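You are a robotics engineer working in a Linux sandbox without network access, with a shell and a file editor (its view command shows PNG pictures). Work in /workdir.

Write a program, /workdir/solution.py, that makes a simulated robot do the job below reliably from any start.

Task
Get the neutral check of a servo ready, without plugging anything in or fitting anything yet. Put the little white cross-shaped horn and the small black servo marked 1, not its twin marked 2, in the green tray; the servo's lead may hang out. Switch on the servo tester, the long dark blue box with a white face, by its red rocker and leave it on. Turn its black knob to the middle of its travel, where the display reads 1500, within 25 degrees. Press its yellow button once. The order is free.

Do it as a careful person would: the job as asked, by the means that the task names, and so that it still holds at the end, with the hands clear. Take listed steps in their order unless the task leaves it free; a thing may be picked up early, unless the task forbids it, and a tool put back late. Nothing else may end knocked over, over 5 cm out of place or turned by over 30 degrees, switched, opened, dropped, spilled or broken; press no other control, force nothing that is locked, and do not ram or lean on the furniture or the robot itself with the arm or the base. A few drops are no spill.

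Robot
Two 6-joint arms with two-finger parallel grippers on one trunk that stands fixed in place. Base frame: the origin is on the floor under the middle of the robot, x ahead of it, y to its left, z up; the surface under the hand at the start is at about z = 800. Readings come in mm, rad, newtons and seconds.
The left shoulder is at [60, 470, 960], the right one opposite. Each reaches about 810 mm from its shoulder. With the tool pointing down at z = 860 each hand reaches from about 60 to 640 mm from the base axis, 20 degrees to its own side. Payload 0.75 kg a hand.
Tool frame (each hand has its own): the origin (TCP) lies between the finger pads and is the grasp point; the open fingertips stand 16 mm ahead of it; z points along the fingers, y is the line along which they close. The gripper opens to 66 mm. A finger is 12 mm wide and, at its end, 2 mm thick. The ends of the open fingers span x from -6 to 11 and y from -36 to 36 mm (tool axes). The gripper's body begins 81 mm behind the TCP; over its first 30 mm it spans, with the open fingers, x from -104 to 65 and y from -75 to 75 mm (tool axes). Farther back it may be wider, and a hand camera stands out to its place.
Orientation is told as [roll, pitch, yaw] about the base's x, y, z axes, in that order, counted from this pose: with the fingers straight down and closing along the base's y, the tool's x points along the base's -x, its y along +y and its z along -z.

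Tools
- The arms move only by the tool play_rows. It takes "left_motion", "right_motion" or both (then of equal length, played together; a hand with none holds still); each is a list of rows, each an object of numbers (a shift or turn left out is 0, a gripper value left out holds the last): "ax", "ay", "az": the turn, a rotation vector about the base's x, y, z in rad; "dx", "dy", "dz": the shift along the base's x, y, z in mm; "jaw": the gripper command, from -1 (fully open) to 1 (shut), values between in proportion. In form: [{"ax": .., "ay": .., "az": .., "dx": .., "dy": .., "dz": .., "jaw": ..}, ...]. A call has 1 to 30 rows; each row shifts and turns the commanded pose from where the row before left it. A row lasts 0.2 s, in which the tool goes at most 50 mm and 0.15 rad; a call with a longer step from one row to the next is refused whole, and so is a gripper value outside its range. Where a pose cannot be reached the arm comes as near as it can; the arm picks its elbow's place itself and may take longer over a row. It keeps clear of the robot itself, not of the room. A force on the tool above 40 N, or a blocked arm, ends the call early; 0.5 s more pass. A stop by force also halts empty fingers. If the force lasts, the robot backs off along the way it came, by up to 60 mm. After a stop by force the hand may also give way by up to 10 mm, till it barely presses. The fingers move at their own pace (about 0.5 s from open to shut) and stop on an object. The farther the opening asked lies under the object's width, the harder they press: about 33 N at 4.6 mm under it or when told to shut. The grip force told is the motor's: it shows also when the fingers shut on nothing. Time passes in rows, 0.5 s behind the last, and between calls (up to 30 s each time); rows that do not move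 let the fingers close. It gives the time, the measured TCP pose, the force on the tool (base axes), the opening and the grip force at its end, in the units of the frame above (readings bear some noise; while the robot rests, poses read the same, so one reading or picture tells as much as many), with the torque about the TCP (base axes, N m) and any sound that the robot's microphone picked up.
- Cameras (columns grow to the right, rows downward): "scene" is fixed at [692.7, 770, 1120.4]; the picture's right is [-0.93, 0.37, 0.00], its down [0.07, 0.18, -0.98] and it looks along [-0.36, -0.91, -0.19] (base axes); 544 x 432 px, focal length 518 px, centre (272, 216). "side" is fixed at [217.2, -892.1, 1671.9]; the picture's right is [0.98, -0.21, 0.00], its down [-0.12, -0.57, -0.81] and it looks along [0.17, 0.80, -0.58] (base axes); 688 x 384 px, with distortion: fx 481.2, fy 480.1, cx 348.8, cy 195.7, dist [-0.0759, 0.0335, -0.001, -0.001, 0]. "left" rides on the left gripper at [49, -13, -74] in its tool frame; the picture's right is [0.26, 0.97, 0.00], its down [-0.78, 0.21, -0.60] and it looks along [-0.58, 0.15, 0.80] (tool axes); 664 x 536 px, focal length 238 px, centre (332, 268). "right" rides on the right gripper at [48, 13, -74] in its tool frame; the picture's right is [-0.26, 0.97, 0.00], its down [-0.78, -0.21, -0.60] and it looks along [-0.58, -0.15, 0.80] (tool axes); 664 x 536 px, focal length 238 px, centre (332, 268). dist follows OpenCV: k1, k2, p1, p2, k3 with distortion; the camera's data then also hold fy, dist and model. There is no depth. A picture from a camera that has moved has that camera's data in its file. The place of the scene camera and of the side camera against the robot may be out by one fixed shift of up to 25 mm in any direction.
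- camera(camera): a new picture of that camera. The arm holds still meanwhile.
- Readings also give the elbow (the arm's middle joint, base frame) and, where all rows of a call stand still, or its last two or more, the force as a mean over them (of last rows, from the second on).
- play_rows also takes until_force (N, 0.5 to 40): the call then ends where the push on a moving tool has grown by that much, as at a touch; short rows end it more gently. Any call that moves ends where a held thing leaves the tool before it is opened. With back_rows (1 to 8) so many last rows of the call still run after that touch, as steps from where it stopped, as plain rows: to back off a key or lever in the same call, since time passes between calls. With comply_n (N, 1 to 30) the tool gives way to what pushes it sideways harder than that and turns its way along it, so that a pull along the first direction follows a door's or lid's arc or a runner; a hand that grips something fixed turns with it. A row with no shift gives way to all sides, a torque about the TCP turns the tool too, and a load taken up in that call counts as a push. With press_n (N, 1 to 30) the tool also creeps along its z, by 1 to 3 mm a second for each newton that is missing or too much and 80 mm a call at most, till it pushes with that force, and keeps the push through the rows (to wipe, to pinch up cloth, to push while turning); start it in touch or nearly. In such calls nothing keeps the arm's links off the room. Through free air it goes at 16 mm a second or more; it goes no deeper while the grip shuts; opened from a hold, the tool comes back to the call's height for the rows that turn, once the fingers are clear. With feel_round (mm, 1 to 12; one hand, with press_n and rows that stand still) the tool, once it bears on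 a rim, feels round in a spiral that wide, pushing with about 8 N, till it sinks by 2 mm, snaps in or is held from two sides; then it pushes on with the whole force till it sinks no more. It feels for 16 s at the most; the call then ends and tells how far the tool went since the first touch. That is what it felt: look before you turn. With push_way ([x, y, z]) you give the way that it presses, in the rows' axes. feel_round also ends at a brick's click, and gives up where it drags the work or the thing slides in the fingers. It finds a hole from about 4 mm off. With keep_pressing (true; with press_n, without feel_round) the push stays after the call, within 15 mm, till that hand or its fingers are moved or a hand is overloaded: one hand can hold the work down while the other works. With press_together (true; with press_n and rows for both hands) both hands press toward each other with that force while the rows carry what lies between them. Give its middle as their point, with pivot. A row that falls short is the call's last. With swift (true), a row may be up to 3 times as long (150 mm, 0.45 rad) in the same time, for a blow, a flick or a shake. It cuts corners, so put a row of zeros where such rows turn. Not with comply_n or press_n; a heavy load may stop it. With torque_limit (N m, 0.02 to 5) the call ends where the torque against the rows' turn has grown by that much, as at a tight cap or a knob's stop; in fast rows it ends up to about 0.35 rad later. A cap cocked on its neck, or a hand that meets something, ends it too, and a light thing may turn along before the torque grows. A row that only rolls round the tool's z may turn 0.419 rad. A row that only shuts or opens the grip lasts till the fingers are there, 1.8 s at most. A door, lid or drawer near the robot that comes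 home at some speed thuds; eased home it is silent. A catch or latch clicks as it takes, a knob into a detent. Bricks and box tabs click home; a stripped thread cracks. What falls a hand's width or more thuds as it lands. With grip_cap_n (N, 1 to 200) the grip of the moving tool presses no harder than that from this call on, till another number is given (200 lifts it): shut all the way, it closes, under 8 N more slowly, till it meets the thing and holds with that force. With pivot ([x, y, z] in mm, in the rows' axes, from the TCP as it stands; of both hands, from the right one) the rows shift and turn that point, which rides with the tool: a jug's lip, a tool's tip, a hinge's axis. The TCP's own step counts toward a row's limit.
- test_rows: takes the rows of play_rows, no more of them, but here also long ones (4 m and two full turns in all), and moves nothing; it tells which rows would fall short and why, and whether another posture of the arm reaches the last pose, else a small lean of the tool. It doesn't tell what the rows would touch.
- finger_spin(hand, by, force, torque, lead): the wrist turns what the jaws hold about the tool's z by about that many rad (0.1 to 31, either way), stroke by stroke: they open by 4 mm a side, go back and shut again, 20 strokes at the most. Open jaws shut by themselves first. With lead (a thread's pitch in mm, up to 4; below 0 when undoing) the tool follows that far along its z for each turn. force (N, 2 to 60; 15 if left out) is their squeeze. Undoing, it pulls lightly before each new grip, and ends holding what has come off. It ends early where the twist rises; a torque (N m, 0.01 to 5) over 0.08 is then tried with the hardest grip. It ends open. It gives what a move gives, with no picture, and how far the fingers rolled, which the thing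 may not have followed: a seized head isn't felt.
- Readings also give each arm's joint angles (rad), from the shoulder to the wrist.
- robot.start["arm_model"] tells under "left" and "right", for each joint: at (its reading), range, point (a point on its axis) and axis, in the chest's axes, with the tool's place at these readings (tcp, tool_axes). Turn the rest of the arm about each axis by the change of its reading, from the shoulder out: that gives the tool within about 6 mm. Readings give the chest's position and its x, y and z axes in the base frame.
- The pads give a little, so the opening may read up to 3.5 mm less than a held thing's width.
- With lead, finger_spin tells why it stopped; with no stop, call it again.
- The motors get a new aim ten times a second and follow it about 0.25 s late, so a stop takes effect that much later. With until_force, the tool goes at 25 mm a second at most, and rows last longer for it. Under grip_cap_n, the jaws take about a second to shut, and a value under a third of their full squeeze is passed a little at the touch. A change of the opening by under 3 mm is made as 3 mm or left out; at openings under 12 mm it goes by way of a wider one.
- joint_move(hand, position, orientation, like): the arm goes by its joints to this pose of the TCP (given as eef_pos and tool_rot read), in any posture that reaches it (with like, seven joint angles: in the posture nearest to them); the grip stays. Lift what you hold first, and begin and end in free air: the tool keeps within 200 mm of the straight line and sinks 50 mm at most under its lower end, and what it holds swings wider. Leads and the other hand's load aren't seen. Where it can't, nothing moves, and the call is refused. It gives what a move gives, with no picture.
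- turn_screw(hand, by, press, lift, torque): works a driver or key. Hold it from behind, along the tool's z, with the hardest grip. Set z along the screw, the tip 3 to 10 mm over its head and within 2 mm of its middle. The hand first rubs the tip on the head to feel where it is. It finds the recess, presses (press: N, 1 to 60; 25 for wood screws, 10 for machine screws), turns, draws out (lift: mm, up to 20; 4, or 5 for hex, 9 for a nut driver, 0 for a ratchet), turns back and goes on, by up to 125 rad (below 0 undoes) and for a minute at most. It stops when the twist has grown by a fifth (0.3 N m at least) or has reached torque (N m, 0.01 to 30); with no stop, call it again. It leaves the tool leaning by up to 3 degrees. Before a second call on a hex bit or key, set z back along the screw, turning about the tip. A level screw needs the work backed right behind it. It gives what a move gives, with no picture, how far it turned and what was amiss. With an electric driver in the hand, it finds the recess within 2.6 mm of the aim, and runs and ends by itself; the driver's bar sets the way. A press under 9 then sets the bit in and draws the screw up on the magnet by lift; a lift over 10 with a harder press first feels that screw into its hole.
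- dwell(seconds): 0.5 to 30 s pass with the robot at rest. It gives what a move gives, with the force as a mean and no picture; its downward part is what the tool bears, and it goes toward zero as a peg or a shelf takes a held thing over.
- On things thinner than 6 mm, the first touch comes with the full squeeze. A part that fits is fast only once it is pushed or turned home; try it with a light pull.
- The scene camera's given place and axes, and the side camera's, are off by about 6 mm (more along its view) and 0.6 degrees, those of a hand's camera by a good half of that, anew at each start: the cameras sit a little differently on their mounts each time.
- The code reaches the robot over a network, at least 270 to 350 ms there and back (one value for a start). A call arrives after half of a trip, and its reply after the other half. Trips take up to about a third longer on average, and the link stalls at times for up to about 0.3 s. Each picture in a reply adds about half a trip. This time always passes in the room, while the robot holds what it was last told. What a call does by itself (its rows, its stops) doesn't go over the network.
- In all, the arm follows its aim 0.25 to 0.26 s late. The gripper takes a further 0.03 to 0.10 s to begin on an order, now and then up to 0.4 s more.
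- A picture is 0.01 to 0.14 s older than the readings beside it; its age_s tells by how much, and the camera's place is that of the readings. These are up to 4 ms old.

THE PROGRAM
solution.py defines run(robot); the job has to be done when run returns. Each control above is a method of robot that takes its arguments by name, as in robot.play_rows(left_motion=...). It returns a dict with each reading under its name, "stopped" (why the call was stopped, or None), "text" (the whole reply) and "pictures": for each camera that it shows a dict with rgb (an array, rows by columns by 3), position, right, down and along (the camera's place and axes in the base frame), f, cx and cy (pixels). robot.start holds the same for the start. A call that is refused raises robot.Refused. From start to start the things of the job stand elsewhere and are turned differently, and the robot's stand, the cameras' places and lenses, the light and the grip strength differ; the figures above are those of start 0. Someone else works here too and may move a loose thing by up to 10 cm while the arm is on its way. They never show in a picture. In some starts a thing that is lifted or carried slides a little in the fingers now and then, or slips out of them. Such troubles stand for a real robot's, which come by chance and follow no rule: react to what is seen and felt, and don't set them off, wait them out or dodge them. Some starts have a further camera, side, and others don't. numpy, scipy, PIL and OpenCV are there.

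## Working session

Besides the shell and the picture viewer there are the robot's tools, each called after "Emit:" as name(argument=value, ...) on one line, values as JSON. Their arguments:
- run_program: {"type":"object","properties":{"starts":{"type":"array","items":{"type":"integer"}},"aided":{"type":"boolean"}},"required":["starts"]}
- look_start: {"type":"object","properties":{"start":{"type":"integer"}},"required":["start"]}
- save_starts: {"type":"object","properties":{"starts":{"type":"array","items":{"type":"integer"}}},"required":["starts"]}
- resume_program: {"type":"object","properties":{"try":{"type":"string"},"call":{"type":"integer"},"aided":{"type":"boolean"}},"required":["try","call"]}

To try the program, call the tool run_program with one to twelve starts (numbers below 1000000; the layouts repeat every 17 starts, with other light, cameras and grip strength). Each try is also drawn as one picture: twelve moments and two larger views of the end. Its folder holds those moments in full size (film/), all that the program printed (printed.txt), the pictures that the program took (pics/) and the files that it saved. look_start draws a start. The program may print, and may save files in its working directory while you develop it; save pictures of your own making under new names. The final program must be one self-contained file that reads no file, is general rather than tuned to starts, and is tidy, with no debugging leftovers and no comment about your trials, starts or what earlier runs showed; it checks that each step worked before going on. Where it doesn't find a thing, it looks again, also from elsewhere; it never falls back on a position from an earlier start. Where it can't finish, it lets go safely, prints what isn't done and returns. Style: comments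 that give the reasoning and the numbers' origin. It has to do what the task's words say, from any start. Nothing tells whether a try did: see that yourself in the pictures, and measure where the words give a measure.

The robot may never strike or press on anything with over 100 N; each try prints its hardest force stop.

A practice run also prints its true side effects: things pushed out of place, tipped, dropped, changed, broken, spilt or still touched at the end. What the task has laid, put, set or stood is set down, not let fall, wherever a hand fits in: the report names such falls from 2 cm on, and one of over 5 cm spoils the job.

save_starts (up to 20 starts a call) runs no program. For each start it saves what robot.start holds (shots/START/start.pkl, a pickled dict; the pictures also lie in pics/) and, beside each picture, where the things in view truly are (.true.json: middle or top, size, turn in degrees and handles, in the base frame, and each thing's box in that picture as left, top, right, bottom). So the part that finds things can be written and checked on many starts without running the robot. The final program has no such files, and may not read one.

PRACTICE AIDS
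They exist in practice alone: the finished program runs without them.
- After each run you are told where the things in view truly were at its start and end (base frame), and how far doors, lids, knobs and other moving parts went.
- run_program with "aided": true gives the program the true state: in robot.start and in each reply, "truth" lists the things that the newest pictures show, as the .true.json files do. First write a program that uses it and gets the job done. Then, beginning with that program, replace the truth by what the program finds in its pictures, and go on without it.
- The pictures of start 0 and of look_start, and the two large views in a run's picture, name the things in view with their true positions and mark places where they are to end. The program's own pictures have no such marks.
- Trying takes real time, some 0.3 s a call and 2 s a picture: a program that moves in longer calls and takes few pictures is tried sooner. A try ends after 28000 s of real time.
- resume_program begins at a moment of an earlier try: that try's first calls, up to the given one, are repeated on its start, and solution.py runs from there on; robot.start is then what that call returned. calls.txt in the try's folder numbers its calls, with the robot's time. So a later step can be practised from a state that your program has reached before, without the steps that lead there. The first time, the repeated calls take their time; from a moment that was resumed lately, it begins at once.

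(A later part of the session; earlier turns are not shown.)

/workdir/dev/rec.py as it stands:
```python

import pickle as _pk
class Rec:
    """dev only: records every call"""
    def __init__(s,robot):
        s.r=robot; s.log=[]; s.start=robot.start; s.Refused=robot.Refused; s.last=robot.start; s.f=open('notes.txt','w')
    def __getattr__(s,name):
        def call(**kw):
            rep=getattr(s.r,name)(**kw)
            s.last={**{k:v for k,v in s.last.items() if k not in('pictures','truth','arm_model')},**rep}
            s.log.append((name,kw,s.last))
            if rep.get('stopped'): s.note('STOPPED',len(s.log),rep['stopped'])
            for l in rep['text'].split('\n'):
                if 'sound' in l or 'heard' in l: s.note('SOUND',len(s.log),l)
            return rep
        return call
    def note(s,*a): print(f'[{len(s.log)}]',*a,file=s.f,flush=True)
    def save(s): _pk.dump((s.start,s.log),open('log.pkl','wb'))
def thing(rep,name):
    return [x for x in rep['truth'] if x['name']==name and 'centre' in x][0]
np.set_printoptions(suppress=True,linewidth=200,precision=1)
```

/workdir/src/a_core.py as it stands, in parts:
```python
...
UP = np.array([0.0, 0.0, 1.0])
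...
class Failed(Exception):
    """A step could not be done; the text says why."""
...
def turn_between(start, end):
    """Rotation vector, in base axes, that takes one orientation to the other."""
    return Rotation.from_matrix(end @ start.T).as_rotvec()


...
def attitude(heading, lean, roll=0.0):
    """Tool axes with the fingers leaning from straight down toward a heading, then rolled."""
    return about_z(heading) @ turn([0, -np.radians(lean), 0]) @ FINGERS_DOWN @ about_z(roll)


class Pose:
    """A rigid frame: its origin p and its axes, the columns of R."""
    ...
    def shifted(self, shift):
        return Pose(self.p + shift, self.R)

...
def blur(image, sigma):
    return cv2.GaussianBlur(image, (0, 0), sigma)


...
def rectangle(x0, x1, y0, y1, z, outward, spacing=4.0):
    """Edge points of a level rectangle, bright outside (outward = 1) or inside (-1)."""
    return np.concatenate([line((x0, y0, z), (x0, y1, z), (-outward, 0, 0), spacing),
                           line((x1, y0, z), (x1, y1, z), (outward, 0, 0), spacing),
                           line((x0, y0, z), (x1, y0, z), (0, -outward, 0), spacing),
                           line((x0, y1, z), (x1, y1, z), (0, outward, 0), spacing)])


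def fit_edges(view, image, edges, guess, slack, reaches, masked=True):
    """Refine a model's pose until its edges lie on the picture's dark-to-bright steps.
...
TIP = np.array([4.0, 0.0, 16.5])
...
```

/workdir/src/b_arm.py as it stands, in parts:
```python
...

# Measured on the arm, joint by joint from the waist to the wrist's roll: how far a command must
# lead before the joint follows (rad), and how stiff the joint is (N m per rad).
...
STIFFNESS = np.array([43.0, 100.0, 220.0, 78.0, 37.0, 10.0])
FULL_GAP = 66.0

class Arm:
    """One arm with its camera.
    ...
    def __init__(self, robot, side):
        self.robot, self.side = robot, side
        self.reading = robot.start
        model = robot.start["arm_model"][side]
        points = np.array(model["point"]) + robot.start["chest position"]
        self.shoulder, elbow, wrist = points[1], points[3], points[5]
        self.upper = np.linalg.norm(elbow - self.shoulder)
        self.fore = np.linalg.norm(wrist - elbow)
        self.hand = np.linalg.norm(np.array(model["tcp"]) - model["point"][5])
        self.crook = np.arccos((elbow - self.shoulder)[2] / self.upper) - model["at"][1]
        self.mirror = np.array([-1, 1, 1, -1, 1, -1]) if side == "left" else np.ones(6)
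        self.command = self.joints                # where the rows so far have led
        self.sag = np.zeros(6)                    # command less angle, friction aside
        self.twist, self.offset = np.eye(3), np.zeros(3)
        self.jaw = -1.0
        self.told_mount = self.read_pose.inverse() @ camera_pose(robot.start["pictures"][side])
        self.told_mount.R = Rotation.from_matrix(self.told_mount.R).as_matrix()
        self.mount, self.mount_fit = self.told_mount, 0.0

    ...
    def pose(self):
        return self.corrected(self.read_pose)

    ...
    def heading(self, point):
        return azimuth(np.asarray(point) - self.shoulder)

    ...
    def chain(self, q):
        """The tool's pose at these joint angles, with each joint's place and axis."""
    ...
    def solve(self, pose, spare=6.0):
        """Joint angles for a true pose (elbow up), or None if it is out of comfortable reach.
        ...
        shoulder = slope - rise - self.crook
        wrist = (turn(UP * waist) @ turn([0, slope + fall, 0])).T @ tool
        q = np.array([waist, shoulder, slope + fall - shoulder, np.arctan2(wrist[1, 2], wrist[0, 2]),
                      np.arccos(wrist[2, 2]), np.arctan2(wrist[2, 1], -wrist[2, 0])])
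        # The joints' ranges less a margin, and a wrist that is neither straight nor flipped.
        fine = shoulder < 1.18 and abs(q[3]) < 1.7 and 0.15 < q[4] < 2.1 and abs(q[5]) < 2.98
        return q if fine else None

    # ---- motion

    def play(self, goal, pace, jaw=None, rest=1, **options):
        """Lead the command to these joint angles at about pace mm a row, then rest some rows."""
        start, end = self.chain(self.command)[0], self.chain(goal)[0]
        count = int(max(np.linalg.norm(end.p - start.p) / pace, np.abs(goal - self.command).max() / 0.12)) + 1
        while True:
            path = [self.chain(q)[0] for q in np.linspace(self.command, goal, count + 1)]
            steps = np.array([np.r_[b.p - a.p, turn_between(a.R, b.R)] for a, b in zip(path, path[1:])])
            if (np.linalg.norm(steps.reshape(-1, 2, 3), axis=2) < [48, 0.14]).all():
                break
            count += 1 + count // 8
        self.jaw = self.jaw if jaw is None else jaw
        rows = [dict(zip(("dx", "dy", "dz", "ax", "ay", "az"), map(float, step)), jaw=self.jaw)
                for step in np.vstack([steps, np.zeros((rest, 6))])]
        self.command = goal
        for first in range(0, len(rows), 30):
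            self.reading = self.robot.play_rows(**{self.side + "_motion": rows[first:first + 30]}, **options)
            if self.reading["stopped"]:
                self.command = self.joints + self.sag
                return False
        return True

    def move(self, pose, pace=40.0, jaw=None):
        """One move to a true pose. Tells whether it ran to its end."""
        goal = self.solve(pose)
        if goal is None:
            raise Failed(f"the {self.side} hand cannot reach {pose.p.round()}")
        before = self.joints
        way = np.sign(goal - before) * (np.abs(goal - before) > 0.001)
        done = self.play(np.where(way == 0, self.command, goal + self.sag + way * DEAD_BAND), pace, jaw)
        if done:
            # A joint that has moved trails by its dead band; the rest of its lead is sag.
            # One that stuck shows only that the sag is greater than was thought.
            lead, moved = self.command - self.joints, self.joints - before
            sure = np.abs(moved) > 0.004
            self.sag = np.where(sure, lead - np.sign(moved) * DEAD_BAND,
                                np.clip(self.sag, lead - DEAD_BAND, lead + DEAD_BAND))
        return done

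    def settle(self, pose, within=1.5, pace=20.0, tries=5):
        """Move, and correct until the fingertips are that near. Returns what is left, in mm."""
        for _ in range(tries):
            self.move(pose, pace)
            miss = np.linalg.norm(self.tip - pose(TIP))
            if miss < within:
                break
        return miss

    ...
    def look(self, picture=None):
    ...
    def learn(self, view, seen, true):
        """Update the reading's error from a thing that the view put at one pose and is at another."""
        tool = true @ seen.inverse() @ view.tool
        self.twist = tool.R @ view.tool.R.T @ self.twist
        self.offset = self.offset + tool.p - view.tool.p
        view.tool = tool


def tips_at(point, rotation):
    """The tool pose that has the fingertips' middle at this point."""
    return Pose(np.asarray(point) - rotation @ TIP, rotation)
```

View /tmp/a.png

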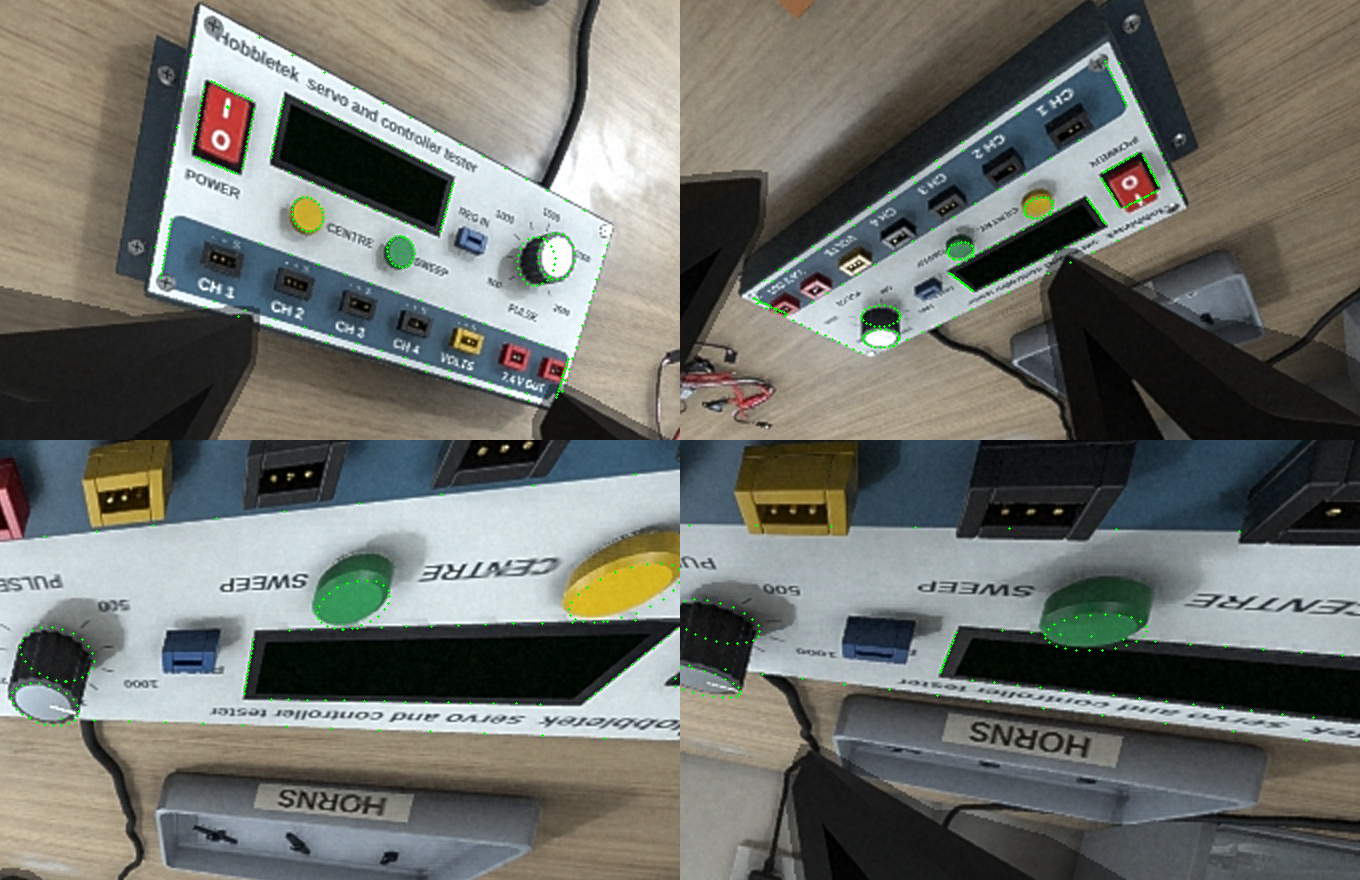

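```bash
cd /workdir; python3 - <<'E'
s=open('src/b_arm.py').read()
a=s.index('# Measured on the arm'); b=s.index('FULL_GAP = 66.0')
s=s[:a]+'''# Measured on the arm, joint by joint from the waist to the wrist's roll. The shoulder's figures
# grow with the weight that it bears, that is, with the wrist's distance from it.
STIFFNESS = np.array([43.0, 265.0, 227.0, 78.0, 37.0, 10.4])              # N m per rad
DEAD_BAND = np.array([2.3, 7.0, 6.0, 1.8, 4.5, 2.5]) / 1000               # rad of lead till it moves
SAG = np.array([0.0, 0.0, -6.0, 0.0, -2.0, 0.0]) / 1000                   # rad of lead for weight
SHOULDER_BAND, SHOULDER_SAG = 0.026e-3, -0.053e-3                         # rad per mm of distance
'''+s[b:]
s=s.replace('''        self.command = self.joints                # where the rows so far have led
        self.sag = np.zeros(6)                    # command less angle, friction aside
''','''        self.command = None                       # joint angles that the rows so far have led to
        self.trim = np.zeros(6)                   # lead that the joints ask for beyond the figures
''')
s=s.replace('''    # ---- motion

''','''    def play_of_joints(self, q):
        """Each joint's dead band and sag in this posture."""
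        distance = np.hypot(*(self.chain(q)[1][3] - self.shoulder)[:2]) * np.eye(6)[1]
        return DEAD_BAND + SHOULDER_BAND * distance, SAG + SHOULDER_SAG * distance

    # ---- motion

    def sync(self):
        """Rows only shift the commanded pose, so first set it outright, to where the hand is."""
        self.command = self.solve(self.pose, 0)
        self.reading = self.robot.joint_move(hand=self.side, position=self.reading[self.side + "_eef_pos"],
                                             orientation=self.reading[self.side + "_tool_rot"])

''')
s=s.replace("self.command = self.joints + self.sag\n","self.command = self.solve(self.pose, 0) if self.solve(self.pose, 0) is not None else self.joints\n")
a=s.index('    def move('); b=s.index('    def settle(')
s=s[:a]+'''    def aim(self, pose):
        """The command that brings the joints from where they are to a true pose."""
        goal = self.solve(pose, 3)
        if goal is None:
            raise Failed(f"the {self.side} hand cannot reach {pose.p.round()}")
        band, sag = self.play_of_joints(goal)
        # A joint within a count of its encoder (1.5 mrad) is left alone, inside its dead band.
        way = np.clip((goal - self.joints) / 0.002, -1, 1)
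        return goal + sag + self.trim + way * band

    def move(self, pose, pace=40.0, jaw=None, free=True):
        """One move to a true pose; free says that the hand touches nothing on the way."""
        if self.command is None:
            self.sync()
        before = self.joints
        done = self.play(self.aim(pose), pace, jaw)
        if done and free:
            # A joint that has moved trails by its dead band; one that stuck lies within it.
            band, sag = self.play_of_joints(self.joints)
            extra, moved = self.command - self.joints - sag, self.joints - before
            shown = np.where(np.abs(moved) > 0.004, extra - np.sign(moved) * band,
                             np.clip(self.trim, extra - band, extra + band))
            self.trim += 0.5 * (np.clip(shown, -0.03, 0.03) - self.trim)
        return done

    def lead_for(self, point, force):
        """The extra lead that makes the soft joints push with this force at a point of the tool."""
        tool, places, axes = self.chain(self.joints)
        return np.cross(axes, tool(point) - places) @ force / 1000 / STIFFNESS

    def grip(self, gap, **options):
        self.play(self.command, 40, float(np.clip(1 - 2 * gap / FULL_GAP, -1, 1)), rest=3, **options)

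'''+s[b:]
s=s.replace('''    def move(self, pose, pace=40.0, jaw=None, free=True):''','''    def move(self, pose, pace=40.0, jaw=None, free=True):''')
s=s.replace('''def tips_at(point, rotation):
    """The tool pose that has the fingertips' middle at this point."""
    return Pose(np.asarray(point) - rotation @ TIP, rotation)''','''def tips_at(point, rotation, part=TIP):
    """The tool pose that has the fingertips' middle, or another part, at this point."""
    return Pose(np.asarray(point) - rotation @ part, rotation)


def jaw_for(gap):
    return 1 - 2 * gap / FULL_GAP''')
open('src/b_arm.py','w').write(s)
E
cat > src/c_tester.py <<'E'


# --------------------------------------------------------------------------- the tester

BENCH = 800.0
FACE_HEIGHT = 26.3
ROCKER_ON = np.array([20.5, 84.0, 8.3])
BUTTON = np.array([-3.7, 50.0, 6.0])
KNOB = np.array([17.3, -60.0, 0.0])
FACE_EDGES = np.concatenate([rectangle(-48.4, 48.4, -98.5, 98.5, 0, -1),
                             rectangle(-45.2, -19.1, -95.6, 95.4, 0, 1),
                             rectangle(9.6, 35.5, -7.6, 66.8, 0, 1, 2.5),
                             rectangle(1.6, 27.4, 75.7, 92.7, 0.7, 1, 2.5)])


def fit_face(view, guess, wide):
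    image = blur(view.rgb.min(2), 0.6)
    if not wide:
        return fit_edges(view, image, FACE_EDGES, guess, [4, 4, 3, 1.5, 1.5, 1.5], [8, 5, 3, 2, 2])
    return max((fit_edges(view, image, FACE_EDGES, guess.shifted([dx, dy, 0]), [20, 20, 12, 5, 5, 5],
                          [12, 8, 5, 3, 2, 2]) for dx in (-15, 0, 15) for dy in (-12, 0, 12)),
               key=lambda result: result[2].sum())
E
cat > dev/ex5.py <<'E'
def run(robot):
    r=Rec(robot)
    try:
        L=Arm(r,'left'); L.look(r.start['pictures']['left'])
        k=thing(r.start,'pulse knob')['centre']; T=Pose([k[0]-17,k[1]+60,BENCH+FACE_HEIGHT])
        def see(wide=False):
            v=L.look(); P,seen,fits=fit_face(v,T,wide); L.learn(v,P,T); r.note('see',fits.sum(),seen.sum(),L.offset,np.degrees(Rotation.from_matrix(L.twist).as_rotvec()))
        def st(T_,**kw):
            n=len(r.log); m=L.settle(T_,**kw); r.note('settle',len(r.log)-n,L.tip-T_(TIP),np.degrees(turn_between(T_.R,L.pose.R)),'trim',L.trim*1000,'F',L.reading['left_force'])
        def tr(n):
            try: return thing(r.last,n)['now']
            except Exception: return None
        def view():
            p=T([-60,30,110]); L.move(tips_at(p,attitude(-10,22))); see(True)
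        view()
        CORNER=np.array([9,0,16.6])
        def press(pt,name,forces):
            h=L.heading(pt)
            for lean in range(20,60,2):
                R=attitude(h,lean)
                if all(L.solve(tips_at(pt+[0,0,dz],R,CORNER),25) is not None for dz in(0,40)): break
            r.note('lean',lean)
            L.move(tips_at(pt+[0,0,45],R,CORNER),jaw=1); see()
            st(tips_at(pt+[0,0,15],R,CORNER)); see()
            st(tips_at(pt+[0,0,4],R,CORNER)); see()
            L.move(tips_at(pt,R,CORNER),10,free=False); r.note('touch',L.pose(CORNER)-pt)
            q0=L.command.copy(); d=L.lead_for(CORNER,-UP)
            for F in forces:
                ok=L.play(q0+d*F,10,rest=2); L.look(); r.note('F',F,L.pose(CORNER)-pt,L.reading['left_force'],tr(name))
                if not ok: break
            L.move(tips_at(pt+[0,0,45],R,CORNER),free=False); L.look()
        press(T(ROCKER_ON),'tester power switch',(1,2,3,4,6,8,11,15))
        L.grip(66); view()
        kp=T(KNOB)+[0,0,10]; h=L.heading(kp); PAD=np.array([4,0,12.])
        for stroke in range(2):
            half=17
            for lean in range(20,58,1):
                if all(L.solve(tips_at(kp+[0,0,dz],attitude(h+a,lean),PAD),14) is not None for a in(-half,0,half) for dz in(0,25)): break
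            r.note('lean',lean); R=attitude(h+half,lean)
            L.move(tips_at(kp+[0,0,50],R,PAD),jaw=jaw_for(38)); see()
            st(tips_at(kp+[0,0,22],R,PAD)); see()
            st(tips_at(kp,R,PAD)); see()
            L.grip(0,grip_cap_n=15); L.look(); r.note('gap',L.gap,tr('pulse knob'))
            for a in np.linspace(half,-half,5)[1:]:
                TT=tips_at(kp,attitude(h+a,lean),PAD); L.move(TT,20,free=False); L.look(); r.note('turn',a,L.pose(PAD)-kp,np.degrees(turn_between(TT.R,L.pose.R)),L.reading['left_force'],L.joints,L.gap,tr('pulse knob'))
            L.grip(38); L.move(TT.shifted([0,0,35]),free=False); L.look(); r.note('knob',tr('pulse knob'))
            L.move(tips_at(kp+[-20,15,70],attitude(h,lean-8),PAD)); L.look()
        L.grip(66); view()
        press(T(BUTTON),'centre button',(1,2,3,4,6,8,11,15))
        L.grip(66); view()
    finally: r.save()
E
cat src/a_core.py src/b_arm.py src/c_tester.py dev/rec.py dev/ex5.py > solution.py
```

```text
(no output)
```

Emit:
run_program(starts=[0], aided=true)

```text
start 0: the program ran to its end; ended at 126 s after 111 calls; force stops 0; side effects: none; picture: runs/006_start0/film.png
truly, at the start (base frame, mm): cross servo horn middle [388.0, 211.0, 802.0], turned 4.0 degrees; passed parts tray top [345.0, -86.0, 803.0], turned -140.0 degrees; number one micro servo middle [637.0, -150.0, 806.0], turned -40.0 degrees; passed parts tray middle [345.0, -86.0, 811.0], turned -140.0 degrees; tester power switch middle [684.0, 239.0, 830.0], turned to -0.0 degrees (shut 0.0, open 24.0); pulse knob middle [687.0, 95.0, 833.0], turned to 67.5 degrees (shut 0.0, open 270.0); centre button middle [666.0, 205.0, 830.0], slid to -0.0 (shut 0.0, open 2.0); brass standoff middle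 [497.0, 133.0, 802.0], turned -50.0 degrees; servo holder middle [535.0, 210.0, 808.0], turned -90.0 degrees; power bank middle [511.0, -113.0, 807.0], turned -85.0 degrees; battery pack middle [535.0, 350.0, 829.0], turned -80.0 degrees; cable tie middle [516.0, -235.0, 802.0], turned 91.0 degrees; small nylon gear middle [350.0, 450.0, 804.0], turned -90.0 degrees; motor wire middle [577.0, -109.0, 804.0]; big speed controller middle [585.0, -71.0, 805.0], turned -63.0 degrees; battery pack middle [508.0, 408.0, 807.0], turned -104.0 degrees
truly, at the end (base frame, mm): cross servo horn middle [388.0, 211.0, 802.0], turned 4.0 degrees; passed parts tray top [345.0, -86.0, 803.0], turned -140.0 degrees; number one micro servo middle [637.0, -150.0, 806.0], turned -40.0 degrees; passed parts tray middle [345.0, -86.0, 811.0], turned -140.0 degrees; tester power switch middle [684.0, 239.0, 830.0], turned to 24.0 degrees (shut 0.0, open 24.0); pulse knob middle [687.0, 95.0, 833.0], turned to 137.9 degrees (shut 0.0, open 270.0); centre button middle [666.0, 205.0, 830.0], slid to -0.0 (shut 0.0, open 2.0); sweep button middle [666.0, 165.0, 830.0], slid to -0.0 (shut 0.0, open 2.0); servo holder middle [535.0, 210.0, 808.0], turned -90.0 degrees; brass standoff middle [497.0, 133.0, 802.0], turned -50.0 degrees; battery pack middle [535.0, 350.0, 829.0], turned -80.0 degrees; store button middle [634.0, 407.0, 828.0], slid to -0.0 (shut 0.0, open 2.0); battery charger middle [670.0, 410.0, 825.0], turned -90.0 degrees; battery pack middle [508.0, 408.0, 807.0], turned -104.0 degrees; horn tray middle [850.0, 190.0, 811.0], turned -90.0 degrees; big controller signal plug middle [677.0, -46.0, 801.0], turned 27.0 degrees
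truly, parts that move: tester power switch turns from 0 (shut) to 24 (open) degrees: -0 at the start, -0 to 24 on the way, 24 at the end; pulse knob turns from 0 (shut) to 270 (open) degrees: 67.5 at the start, 67.5 to 137.9 on the way, 137.9 at the end; centre button slides from 0 (shut) to 2 (open) mm: -0 at the start, -0 to 2 on the way, -0 at the end; sweep button slides from 0 (shut) to 2 (open) mm: -0 at the start, -0 to -0 on the way, -0 at the end; store button slides from 0 (shut) to 2 (open) mm: -0 at the start, -0 to -0 on the way, -0 at the end; charge button slides from 0 (shut) to 2 (open) mm: -0 at the start, -0 to -0 on the way, -0 at the end; big controller power switch slides from 0 (shut) to 3 (open) mm: 0 at the start, 0 to 0 on the way, 0 at the end
```

```bash
cd /workdir; cat $(ls -d runs/* | tail -1)/notes.txt
```

```text
[3] see 323 330 [-1.  -2.9  3.5] [-0.5  0.1  2.1]
[3] lean 30
[5] see 199 225 [-1.1 -1.   3.1] [-0.7 -0.   1.9]
[7] settle 2 [0.5 1.1 0.3] [-0.1 -0.  -0. ] trim [-2.  -0.7  3.7  5.8 -5.1 -7.7] F [-9.8, 4.3, 1.7]
[8] see 186 215 [-1.  -0.8  2.7] [-0.9  0.3  1.9]
[9] settle 1 [ 0.5 -0.3 -0.4] [ 0.1 -0.1  0.3] trim [-1.8 -2.2  6.   3.  -5.8 -4. ] F [6.7, -1.4, 6.1]
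[10] see 179 201 [-0.9 -1.1  2.5] [-0.8  0.1  1.9]
[11] SOUND 11 heard: click
[11] touch [ 0.4 -0.3 -1.2]
[13] F 1 [ 0.1 -0.3 -1.1] [-8.3, 2.9, 2.4] 24.0
[15] F 2 [-0.  -0.2 -1. ] [-13.9, 5.5, 2.6] 24.0
[17] F 3 [-0.3  0.  -1.1] [4.8, -1.6, 8.2] 24.0
[19] F 4 [-0.2  0.1 -1.1] [-7.9, 3.6, 5.7] 24.0
[21] F 6 [-0.3  0.2 -1.1] [4.7, -2.1, 9.0] 24.0
[23] F 8 [-0.3  0.2 -1.1] [1.3, -0.5, 7.9] 24.0
[25] F 11 [-0.4  0.3 -1. ] [-2.3, 0.8, 10.0] 24.0
[27] F 15 [-0.5  0.5 -1. ] [26.0, -8.4, 16.3] 24.0
[32] see 326 329 [-1.  -2.7  3.5] [-0.6  0.   2.1]
[32] lean 47
[34] see 152 155 [-1.2 -2.7  2.4] [-1.5  0.1  1.5]
[37] settle 3 [0.6 0.3 1.1] [-0.1 -0.2  0.3] trim [-1.7  1.   5.2  6.5 -6.3 -5.4] F [25.9, -19.2, -3.9]
[38] see 157 166 [-1.  -2.4  2.5] [-1.6  0.1  1.5]
[40] settle 2 [ 0.2 -0.1 -1.1] [ 0.   0.1 -0.2] trim [-1.7  1.2  0.8  6.9 -5.7 -8.6] F [-25.3, 19.9, 2.8]
[41] see 160 195 [-1.5 -2.5  2.5] [-1.7  0.1  1.4]
[43] gap 21.5 68.7
[45] turn 8.5 [-0.9 -0.9 -1.7] [ 0.1 -0.2 -0.1] [23.5, -17.0, -5.0] [-0.6  1.1  0.8  0.3  0.5 -0.3] 21.5 77.2
[47] turn 0.0 [-0.8 -1.2 -2. ] [0.3 0.  0.1] [11.6, -8.6, -6.3] [-0.5  1.1  0.8  0.   0.5  0. ] 21.5 85.7
[49] turn -8.5 [-0.7 -1.2 -1.5] [ 0.2 -0.2 -0. ] [-30.2, 15.0, 3.4] [-0.5  1.1  0.7 -0.3  0.6  0.4] 21.5 94.5
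[51] turn -17.0 [-0.7 -1.3 -1.5] [ 0.2 -0.1  0.1] [-6.6, 1.8, 3.6] [-0.5  1.1  0.6 -0.4  0.7  0.7] 21.5 103.2
[54] knob 103.4
[56] lean 48
[58] see 151 156 [-1.1 -2.4  2.7] [-1.6 -0.1  1.5]
[61] settle 3 [ 0.1 -0.2  0.6] [-0.1 -0.1  0.1] trim [-2.2  1.1 -2.2  2.2 -1.3 -1.9] F [-21.9, 16.2, 2.0]
[62] see 157 166 [-1.4 -2.5  2.7] [-1.7  0.1  1.4]
[64] settle 2 [ 0.6 -0.7  1.1] [-0.1 -0.1  0.2] trim [-2.2  1.1  4.2  5.5 -4.2 -3.6] F [5.3, -3.0, 0.0]
[65] see 157 196 [-1.4 -2.4  2.7] [-1.7  0.2  1.3]
[67] gap 21.5 103.7
[69] turn 8.5 [-0.  -0.8 -0.1] [ 0.1 -0.2 -0.1] [28.4, -19.7, -4.9] [-0.6  1.1  0.8  0.3  0.5 -0.3] 21.1 112.1
[71] turn 0.0 [-0.1 -1.1 -0.1] [ 0.2 -0.2  0.1] [28.8, -18.2, -7.2] [-0.5  1.   0.8  0.   0.5  0. ] 21.1 120.3
[73] turn -8.5 [-0.5 -1.5  0.1] [ 0.1 -0.4 -0.1] [-21.2, 9.0, 2.4] [-0.5  1.1  0.8 -0.3  0.5  0.4] 21.1 129.0
[75] turn -17.0 [-0.3 -1.7  0.3] [ 0.4 -0.   0.1] [-19.1, 8.1, 5.1] [-0.5  1.1  0.7 -0.5  0.6  0.7] 21.1 137.6
[78] knob 137.9
[83] see 326 329 [-1.2 -2.4  3.3] [-0.7 -0.1  2.1]
[83] lean 28
[85] see 302 313 [-0.9 -1.6  2.9] [-0.6  0.1  2. ]
[86] settle 1 [-0.3 -0.5  1. ] [-0.  -0.2 -0. ] trim [-1.3 -4.  10.8  1.3 -4.4 -4.7] F [5.8, -1.9, 5.2]
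[87] see 268 283 [-0.8 -1.6  2.7] [-0.7  0.   2. ]
[88] settle 1 [-1.1 -0.3 -0.7] [-0.  -0.1 -0. ] trim [-1.3 -2.   5.9  0.8 -1.5 -3.5] F [6.3, -2.3, 6.3]
[89] see 219 238 [-1.  -1.7  2.9] [-0.6  0.3  2.1]
[90] touch [-1.3 -0.3  0.1]
[91] SOUND 91 heard: click
[92] F 1 [-1.  -0.2 -0.9] [2.2, -0.6, 6.8] 2.0
[94] F 2 [-0.9 -0.2 -1.1] [-5.8, 2.0, 6.1] 2.0
[96] F 3 [-1.  -0.2 -1. ] [-16.5, 7.0, 4.7] 2.0
[98] F 4 [-0.8 -0.2 -1.2] [21.9, -10.1, 11.6] 2.0
[100] F 6 [-1.2 -0.1 -1. ] [3.6, -2.4, 8.3] 2.0
[102] F 8 [-1.2  0.  -1.2] [10.4, -4.8, 11.4] 2.0
[104] F 11 [-1.6  0.1 -1.1] [-4.7, 1.7, 10.6] 2.0
[106] F 15 [-2.1  0.4 -1.2] [30.3, -14.1, 18.0] 2.0
[111] see 326 329 [-1.  -2.4  3.9] [-0.6  0.1  2.1]
```

```bash
cd /workdir && ls && ls src dev runs runs/006_start0 runs/006_start0/pics && cat src/a_core.py
```

```text
dev
pics
runs
shots
solution.py
src
start0
dev:
base.py
crop.py
ex1.py
ex2.py
ex3.py
ex4.py
ex5.py
kin.py
lib.py
mont.py
rec.py
summ.py
t1.py
t10.py
t2.py
t3.py
t4.py
t5.py
t6.py
t7.py
t8.py
t9.py

runs:
002_start0
003_start0
003_start1
003_start2
004_start0
005_start17
005_start20
005_start26
006_start0

runs/006_start0:
calls.txt
film
film.png
log.pkl
notes.txt
pics
printed.txt
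solution.py

runs/006_start0/pics:
000_left.json
000_left.png
000_right.json
000_right.png
000_scene.json
000_scene.png
000_side.json
000_side.png
003_left.json
003_left.png
006_left.json
006_left.png
009_left.json
009_left.png
011_left.json
011_left.png
015_left.json
015_left.png
017_left.json
017_left.png
020_left.json
020_left.png
022_left.json
022_left.png
025_left.json
025_left.png
027_left.json
027_left.png
029_left.json
029_left.png
032_left.json
032_left.png
034_left.json
034_left.png
038_left.json
038_left.png
040_left.json
040_left.png
045_left.json
045_left.png
048_left.json
048_left.png
051_left.json
051_left.png
053_left.json
053_left.png
055_left.json
055_left.png
058_left.json
058_left.png
060_left.json
060_left.png
064_left.json
064_left.png
066_left.json
066_left.png
068_left.json
068_left.png
073_left.json
073_left.png
077_left.json
077_left.png
079_left.json
079_left.png
082_left.json
082_left.png
084_left.json
084_left.png
086_left.json
086_left.png
089_left.json
089_left.png
092_left.json
092_left.png
095_left.json
095_left.png
098_left.json
098_left.png
101_left.json
101_left.png
103_left.json
103_left.png
105_left.json
105_left.png
109_left.json
109_left.png
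111_left.json
111_left.png
113_left.json
113_left.png
116_left.json
116_left.png
118_left.json
118_left.png
120_left.json
120_left.png
123_left.json
123_left.png
125_left.json
125_left.png
127_left.json
127_left.png
131_left.json
131_left.png

src:
a_core.py
b_arm.py
c_tester.py
import cv2
import numpy as np
from scipy.spatial.transform import Rotation

UP = np.array([0.0, 0.0, 1.0])
FINGERS_DOWN = np.diag([-1.0, 1.0, -1.0])   # tool axes at roll = pitch = yaw = 0


class Failed(Exception):
    """A step could not be done; the text says why."""


# --------------------------------------------------------------------------- geometry

def turn(vector):
    return Rotation.from_rotvec(vector).as_matrix()


def turn_between(start, end):
    """Rotation vector, in base axes, that takes one orientation to the other."""
    return Rotation.from_matrix(end @ start.T).as_rotvec()


def about_z(degrees):
    return turn(UP * np.radians(degrees))


def azimuth(vector):
    return float(np.degrees(np.arctan2(vector[1], vector[0])))


def wrap(degrees, period=360.0):
    return (degrees + period / 2) % period - period / 2


def unit(vectors):
    vectors = np.asarray(vectors, float)
    return vectors / np.maximum(np.linalg.norm(vectors, axis=-1, keepdims=True), 1e-9)


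def attitude(heading, lean, roll=0.0):
    """Tool axes with the fingers leaning from straight down toward a heading, then rolled."""
    return about_z(heading) @ turn([0, -np.radians(lean), 0]) @ FINGERS_DOWN @ about_z(roll)


class Pose:
    """A rigid frame: its origin p and its axes, the columns of R."""

    def __init__(self, p, R=np.eye(3)):
        self.p, self.R = np.array(p, float), np.array(R, float)

    def __call__(self, points):
        return np.asarray(points, float) @ self.R.T + self.p

    def __matmul__(self, other):
        return Pose(self(other.p), self.R @ other.R)

    def inverse(self):
        return Pose(-self.p @ self.R, self.R.T)

    def shifted(self, shift):
        return Pose(self.p + shift, self.R)

    def levelled(self, z):
        return Pose([self.p[0], self.p[1], z], about_z(self.yaw))

    @property
    def yaw(self):
        return azimuth(self.R[:, 0])


# --------------------------------------------------------------------------- pictures

class View:
    """A hand camera's picture with the poses of the camera and of the tool that carries it."""

    def __init__(self, picture, tool, mount, gap):
        self.rgb = np.asarray(picture["rgb"], np.float32)
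        self.f, self.centre = picture["f"], np.array([picture["cx"], picture["cy"]]) - 0.5
        self.tool, self.mount, self.gap = tool, mount, gap
        self.free = np.ones(self.rgb.shape[:2], np.float32)

    @property
    def camera(self):
        return self.tool @ self.mount

    def project(self, points):
        local = self.camera.inverse()(points)
        depth = np.maximum(local[..., 2:], 1e-3)     # what lies behind lands far outside
        return np.clip(local[..., :2] / depth * self.f + self.centre, -1e4, 1e4)

    def on_plane(self, pixels, z):
        flat = (np.asarray(pixels, float) - self.centre) / self.f
        rays = np.concatenate([flat, np.ones_like(flat[..., :1])], -1) @ self.camera.R.T
        return self.camera.p + rays * (z - self.camera.p[2]) / np.minimum(rays[..., 2:], -1e-3)

    def sample(self, image, pixels):
        pixels = pixels.astype(np.float32)
        return cv2.remap(image, pixels[..., 0], pixels[..., 1], cv2.INTER_LINEAR)

    def sees(self, points):
        return self.sample(self.free, self.project(np.reshape(points, (1, -1, 3))))[0] > 0.99

    def plan(self, frame, half_x, half_y, step):
        """The frame's xy plane seen from above (columns: x, rows: y), and where it is in view."""
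        x, y = np.meshgrid(grid(half_x, step), grid(half_y, step))
        pixels = self.project(frame(np.dstack([x, y, 0 * x])))
        return self.sample(self.rgb, pixels), self.sample(self.free, pixels) > 0.99


def grid(half, step):
    count = int(round(half / step))
    return np.arange(-count, count + 1) * step


def blur(image, sigma):
    return cv2.GaussianBlur(image, (0, 0), sigma)


def line(a, b, bright, spacing=4.0, span=(0.05, 0.95)):
    """Points on a straight edge; each row holds place, direction and the way to the bright side."""
    a, b = np.array(a, float), np.array(b, float)
    count = max(2, int(np.linalg.norm(b - a) * (span[1] - span[0]) / spacing) + 1)
    return np.array([[a + (b - a) * s, unit(b - a), bright] for s in np.linspace(*span, count)])


def rectangle(x0, x1, y0, y1, z, outward, spacing=4.0):
    """Edge points of a level rectangle, bright outside (outward = 1) or inside (-1)."""
    return np.concatenate([line((x0, y0, z), (x0, y1, z), (-outward, 0, 0), spacing),
                           line((x1, y0, z), (x1, y1, z), (outward, 0, 0), spacing),
                           line((x0, y0, z), (x1, y0, z), (0, -outward, 0), spacing),
                           line((x0, y1, z), (x1, y1, z), (0, outward, 0), spacing)])


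def fit_edges(view, image, edges, guess, slack, reaches, masked=True):
    """Refine a model's pose until its edges lie on the picture's dark-to-bright steps.

    slack: how far the guess may be out (three shifts in mm, three turns in degrees, base axes).
    reaches: how many pixels to search to each side, round by round.
    Returns the pose, and for each edge point whether it is in view and whether it fits.
    """
    pose, moved = guess, np.zeros(6)
    prior = 1 / np.r_[slack[:3], np.radians(slack[3:])] ** 2
    for reach in reaches:
        points = pose(edges[:, 0])
        pixels = view.project(points)
        along = unit(view.project(points + 0.1 * edges[:, 1] @ pose.R.T) - pixels)
        normal = along[:, ::-1] * [1, -1]
        bright = view.project(points + 0.1 * edges[:, 2] @ pose.R.T) - pixels
        normal *= np.sign((normal * bright).sum(1))[:, None]
        offsets = grid(reach + 1, 0.25)
        track = pixels[:, None] + normal[:, None] * offsets[:, None]
        profile = view.sample(image, track)
        seen = view.sample(view.free, track).min(1) > 0.99 if masked else np.ones(len(edges), bool)
        # A step counts by its size against the local brightness, and more the nearer it lies.
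        steps = (profile[:, 8:] - profile[:, :-8]) / (profile.mean(1, keepdims=True) + 20)
        offsets = offsets[4:-4]
        best = (steps * np.exp(-0.25 * (offsets / reach) ** 2)).argmax(1)
        found = seen & (steps[np.arange(len(best)), best] > 0.06)
        target = pixels + normal * offsets[best, None]
        for _ in range(4):
            points = pose(edges[:, 0])
            pixels = view.project(points)
            miss = ((target - pixels) * normal).sum(1)
            slope = np.stack([((view.project(points + 0.01 * axis) - pixels) * normal).sum(1) * 100
                              for axis in np.eye(3)], 1)
            jacobian = np.c_[slope, np.cross(points - pose.p, slope)]
            # Cauchy weights; neighbouring points share their errors, hence a whole pixel of noise.
            weight = found / (1 + (miss / max(0.5, reach / 4)) ** 2) / max(1.0, reach / 4) ** 2
            change = np.linalg.solve(jacobian.T * weight @ jacobian + np.diag(prior),
                                     jacobian.T @ (weight * miss) - prior * moved)
            pose = Pose(pose.p + change[:3], turn(change[3:]) @ pose.R)
            moved += change
    return pose, seen, found & (np.abs(miss) < 1.0)


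# --------------------------------------------------------------------------- the fingers

# Middle of the fingertips' ends in the tool frame, from their outline in the hand cameras.
TIP = np.array([4.0, 0.0, 16.5])


def finger_edges(gap):
    """The outline of both fingertips (tool frame): back edge, end, and front edge."""
    edges = []
    for side in (-1, 1):
        def at(x, out, z):
            return x, side * (gap / 2 + out), z
        edges += [line(at(19.0, 9.8, -20), at(9.0, 2.1, 16.6), (1, 0, 0), 2, (0.2, 0.95)),
                  line(at(9.0, 0, 16.6), at(-0.7, 0, 16.6), (0, 0, 1), 0.7, (0.15, 0.85)),
                  line(at(-0.7, 0, 16.6), at(-11.7, 2.6, -20), (-1, 0, 0), 2.5, (0.05, 1.3))]
    return np.concatenate(edges)


def hide_gripper(view):
    """Mark what the fingers and the gripper's body cover, with a margin of 3 pixels."""
    hidden = np.zeros(view.free.shape, np.uint8)
    tip = [(9, 0, 16.6), (9, 2.1, 16.6), (-0.7, 0, 16.6), (-16, 3.6, -34), (19, 9.8, -20),
           (19, 2.6, -20)]
    root = [(19, 2, -20), (19, 10, -20), (25, 3, -28), (25, 16, -29), (27, 3, -38), (27, 20, -40),
            (20, 30, -60), (20, 2, -60), (-16, 3.6, -34), (-16, 4, -60)]
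    for side in (-1, 1):
        for part in (tip, root):
            corners = [(x, side * (view.gap / 2 + out), z) for x, out, z in part]
            pixels = view.project(view.tool(corners)).astype(np.int32)
            cv2.fillConvexPoly(hidden, cv2.convexHull(pixels), 1)
    hidden[int(0.87 * len(hidden)):] = 1
    view.free = 1 - cv2.dilate(hidden, np.ones((7, 7), np.uint8)).astype(np.float32)


def fit_mount(view):
    """Where the camera truly sits against its own open fingers, and the share of outline that fits.

    The mount is out by some millimetres (most along the view) and by about half a degree.
    """
    image = blur(view.rgb.mean(2), 0.7)
    pose, _, fits = fit_edges(view, image, finger_edges(view.gap), view.tool,
                              [6, 6, 8, 0.4, 0.4, 0.4], [28, 20, 12, 6, 3, 2, 2], masked=False)
    return pose.inverse() @ view.camera, fits.mean()


def camera_pose(picture):
    return Pose(picture["position"], np.c_[picture["right"], picture["down"], picture["along"]])
```

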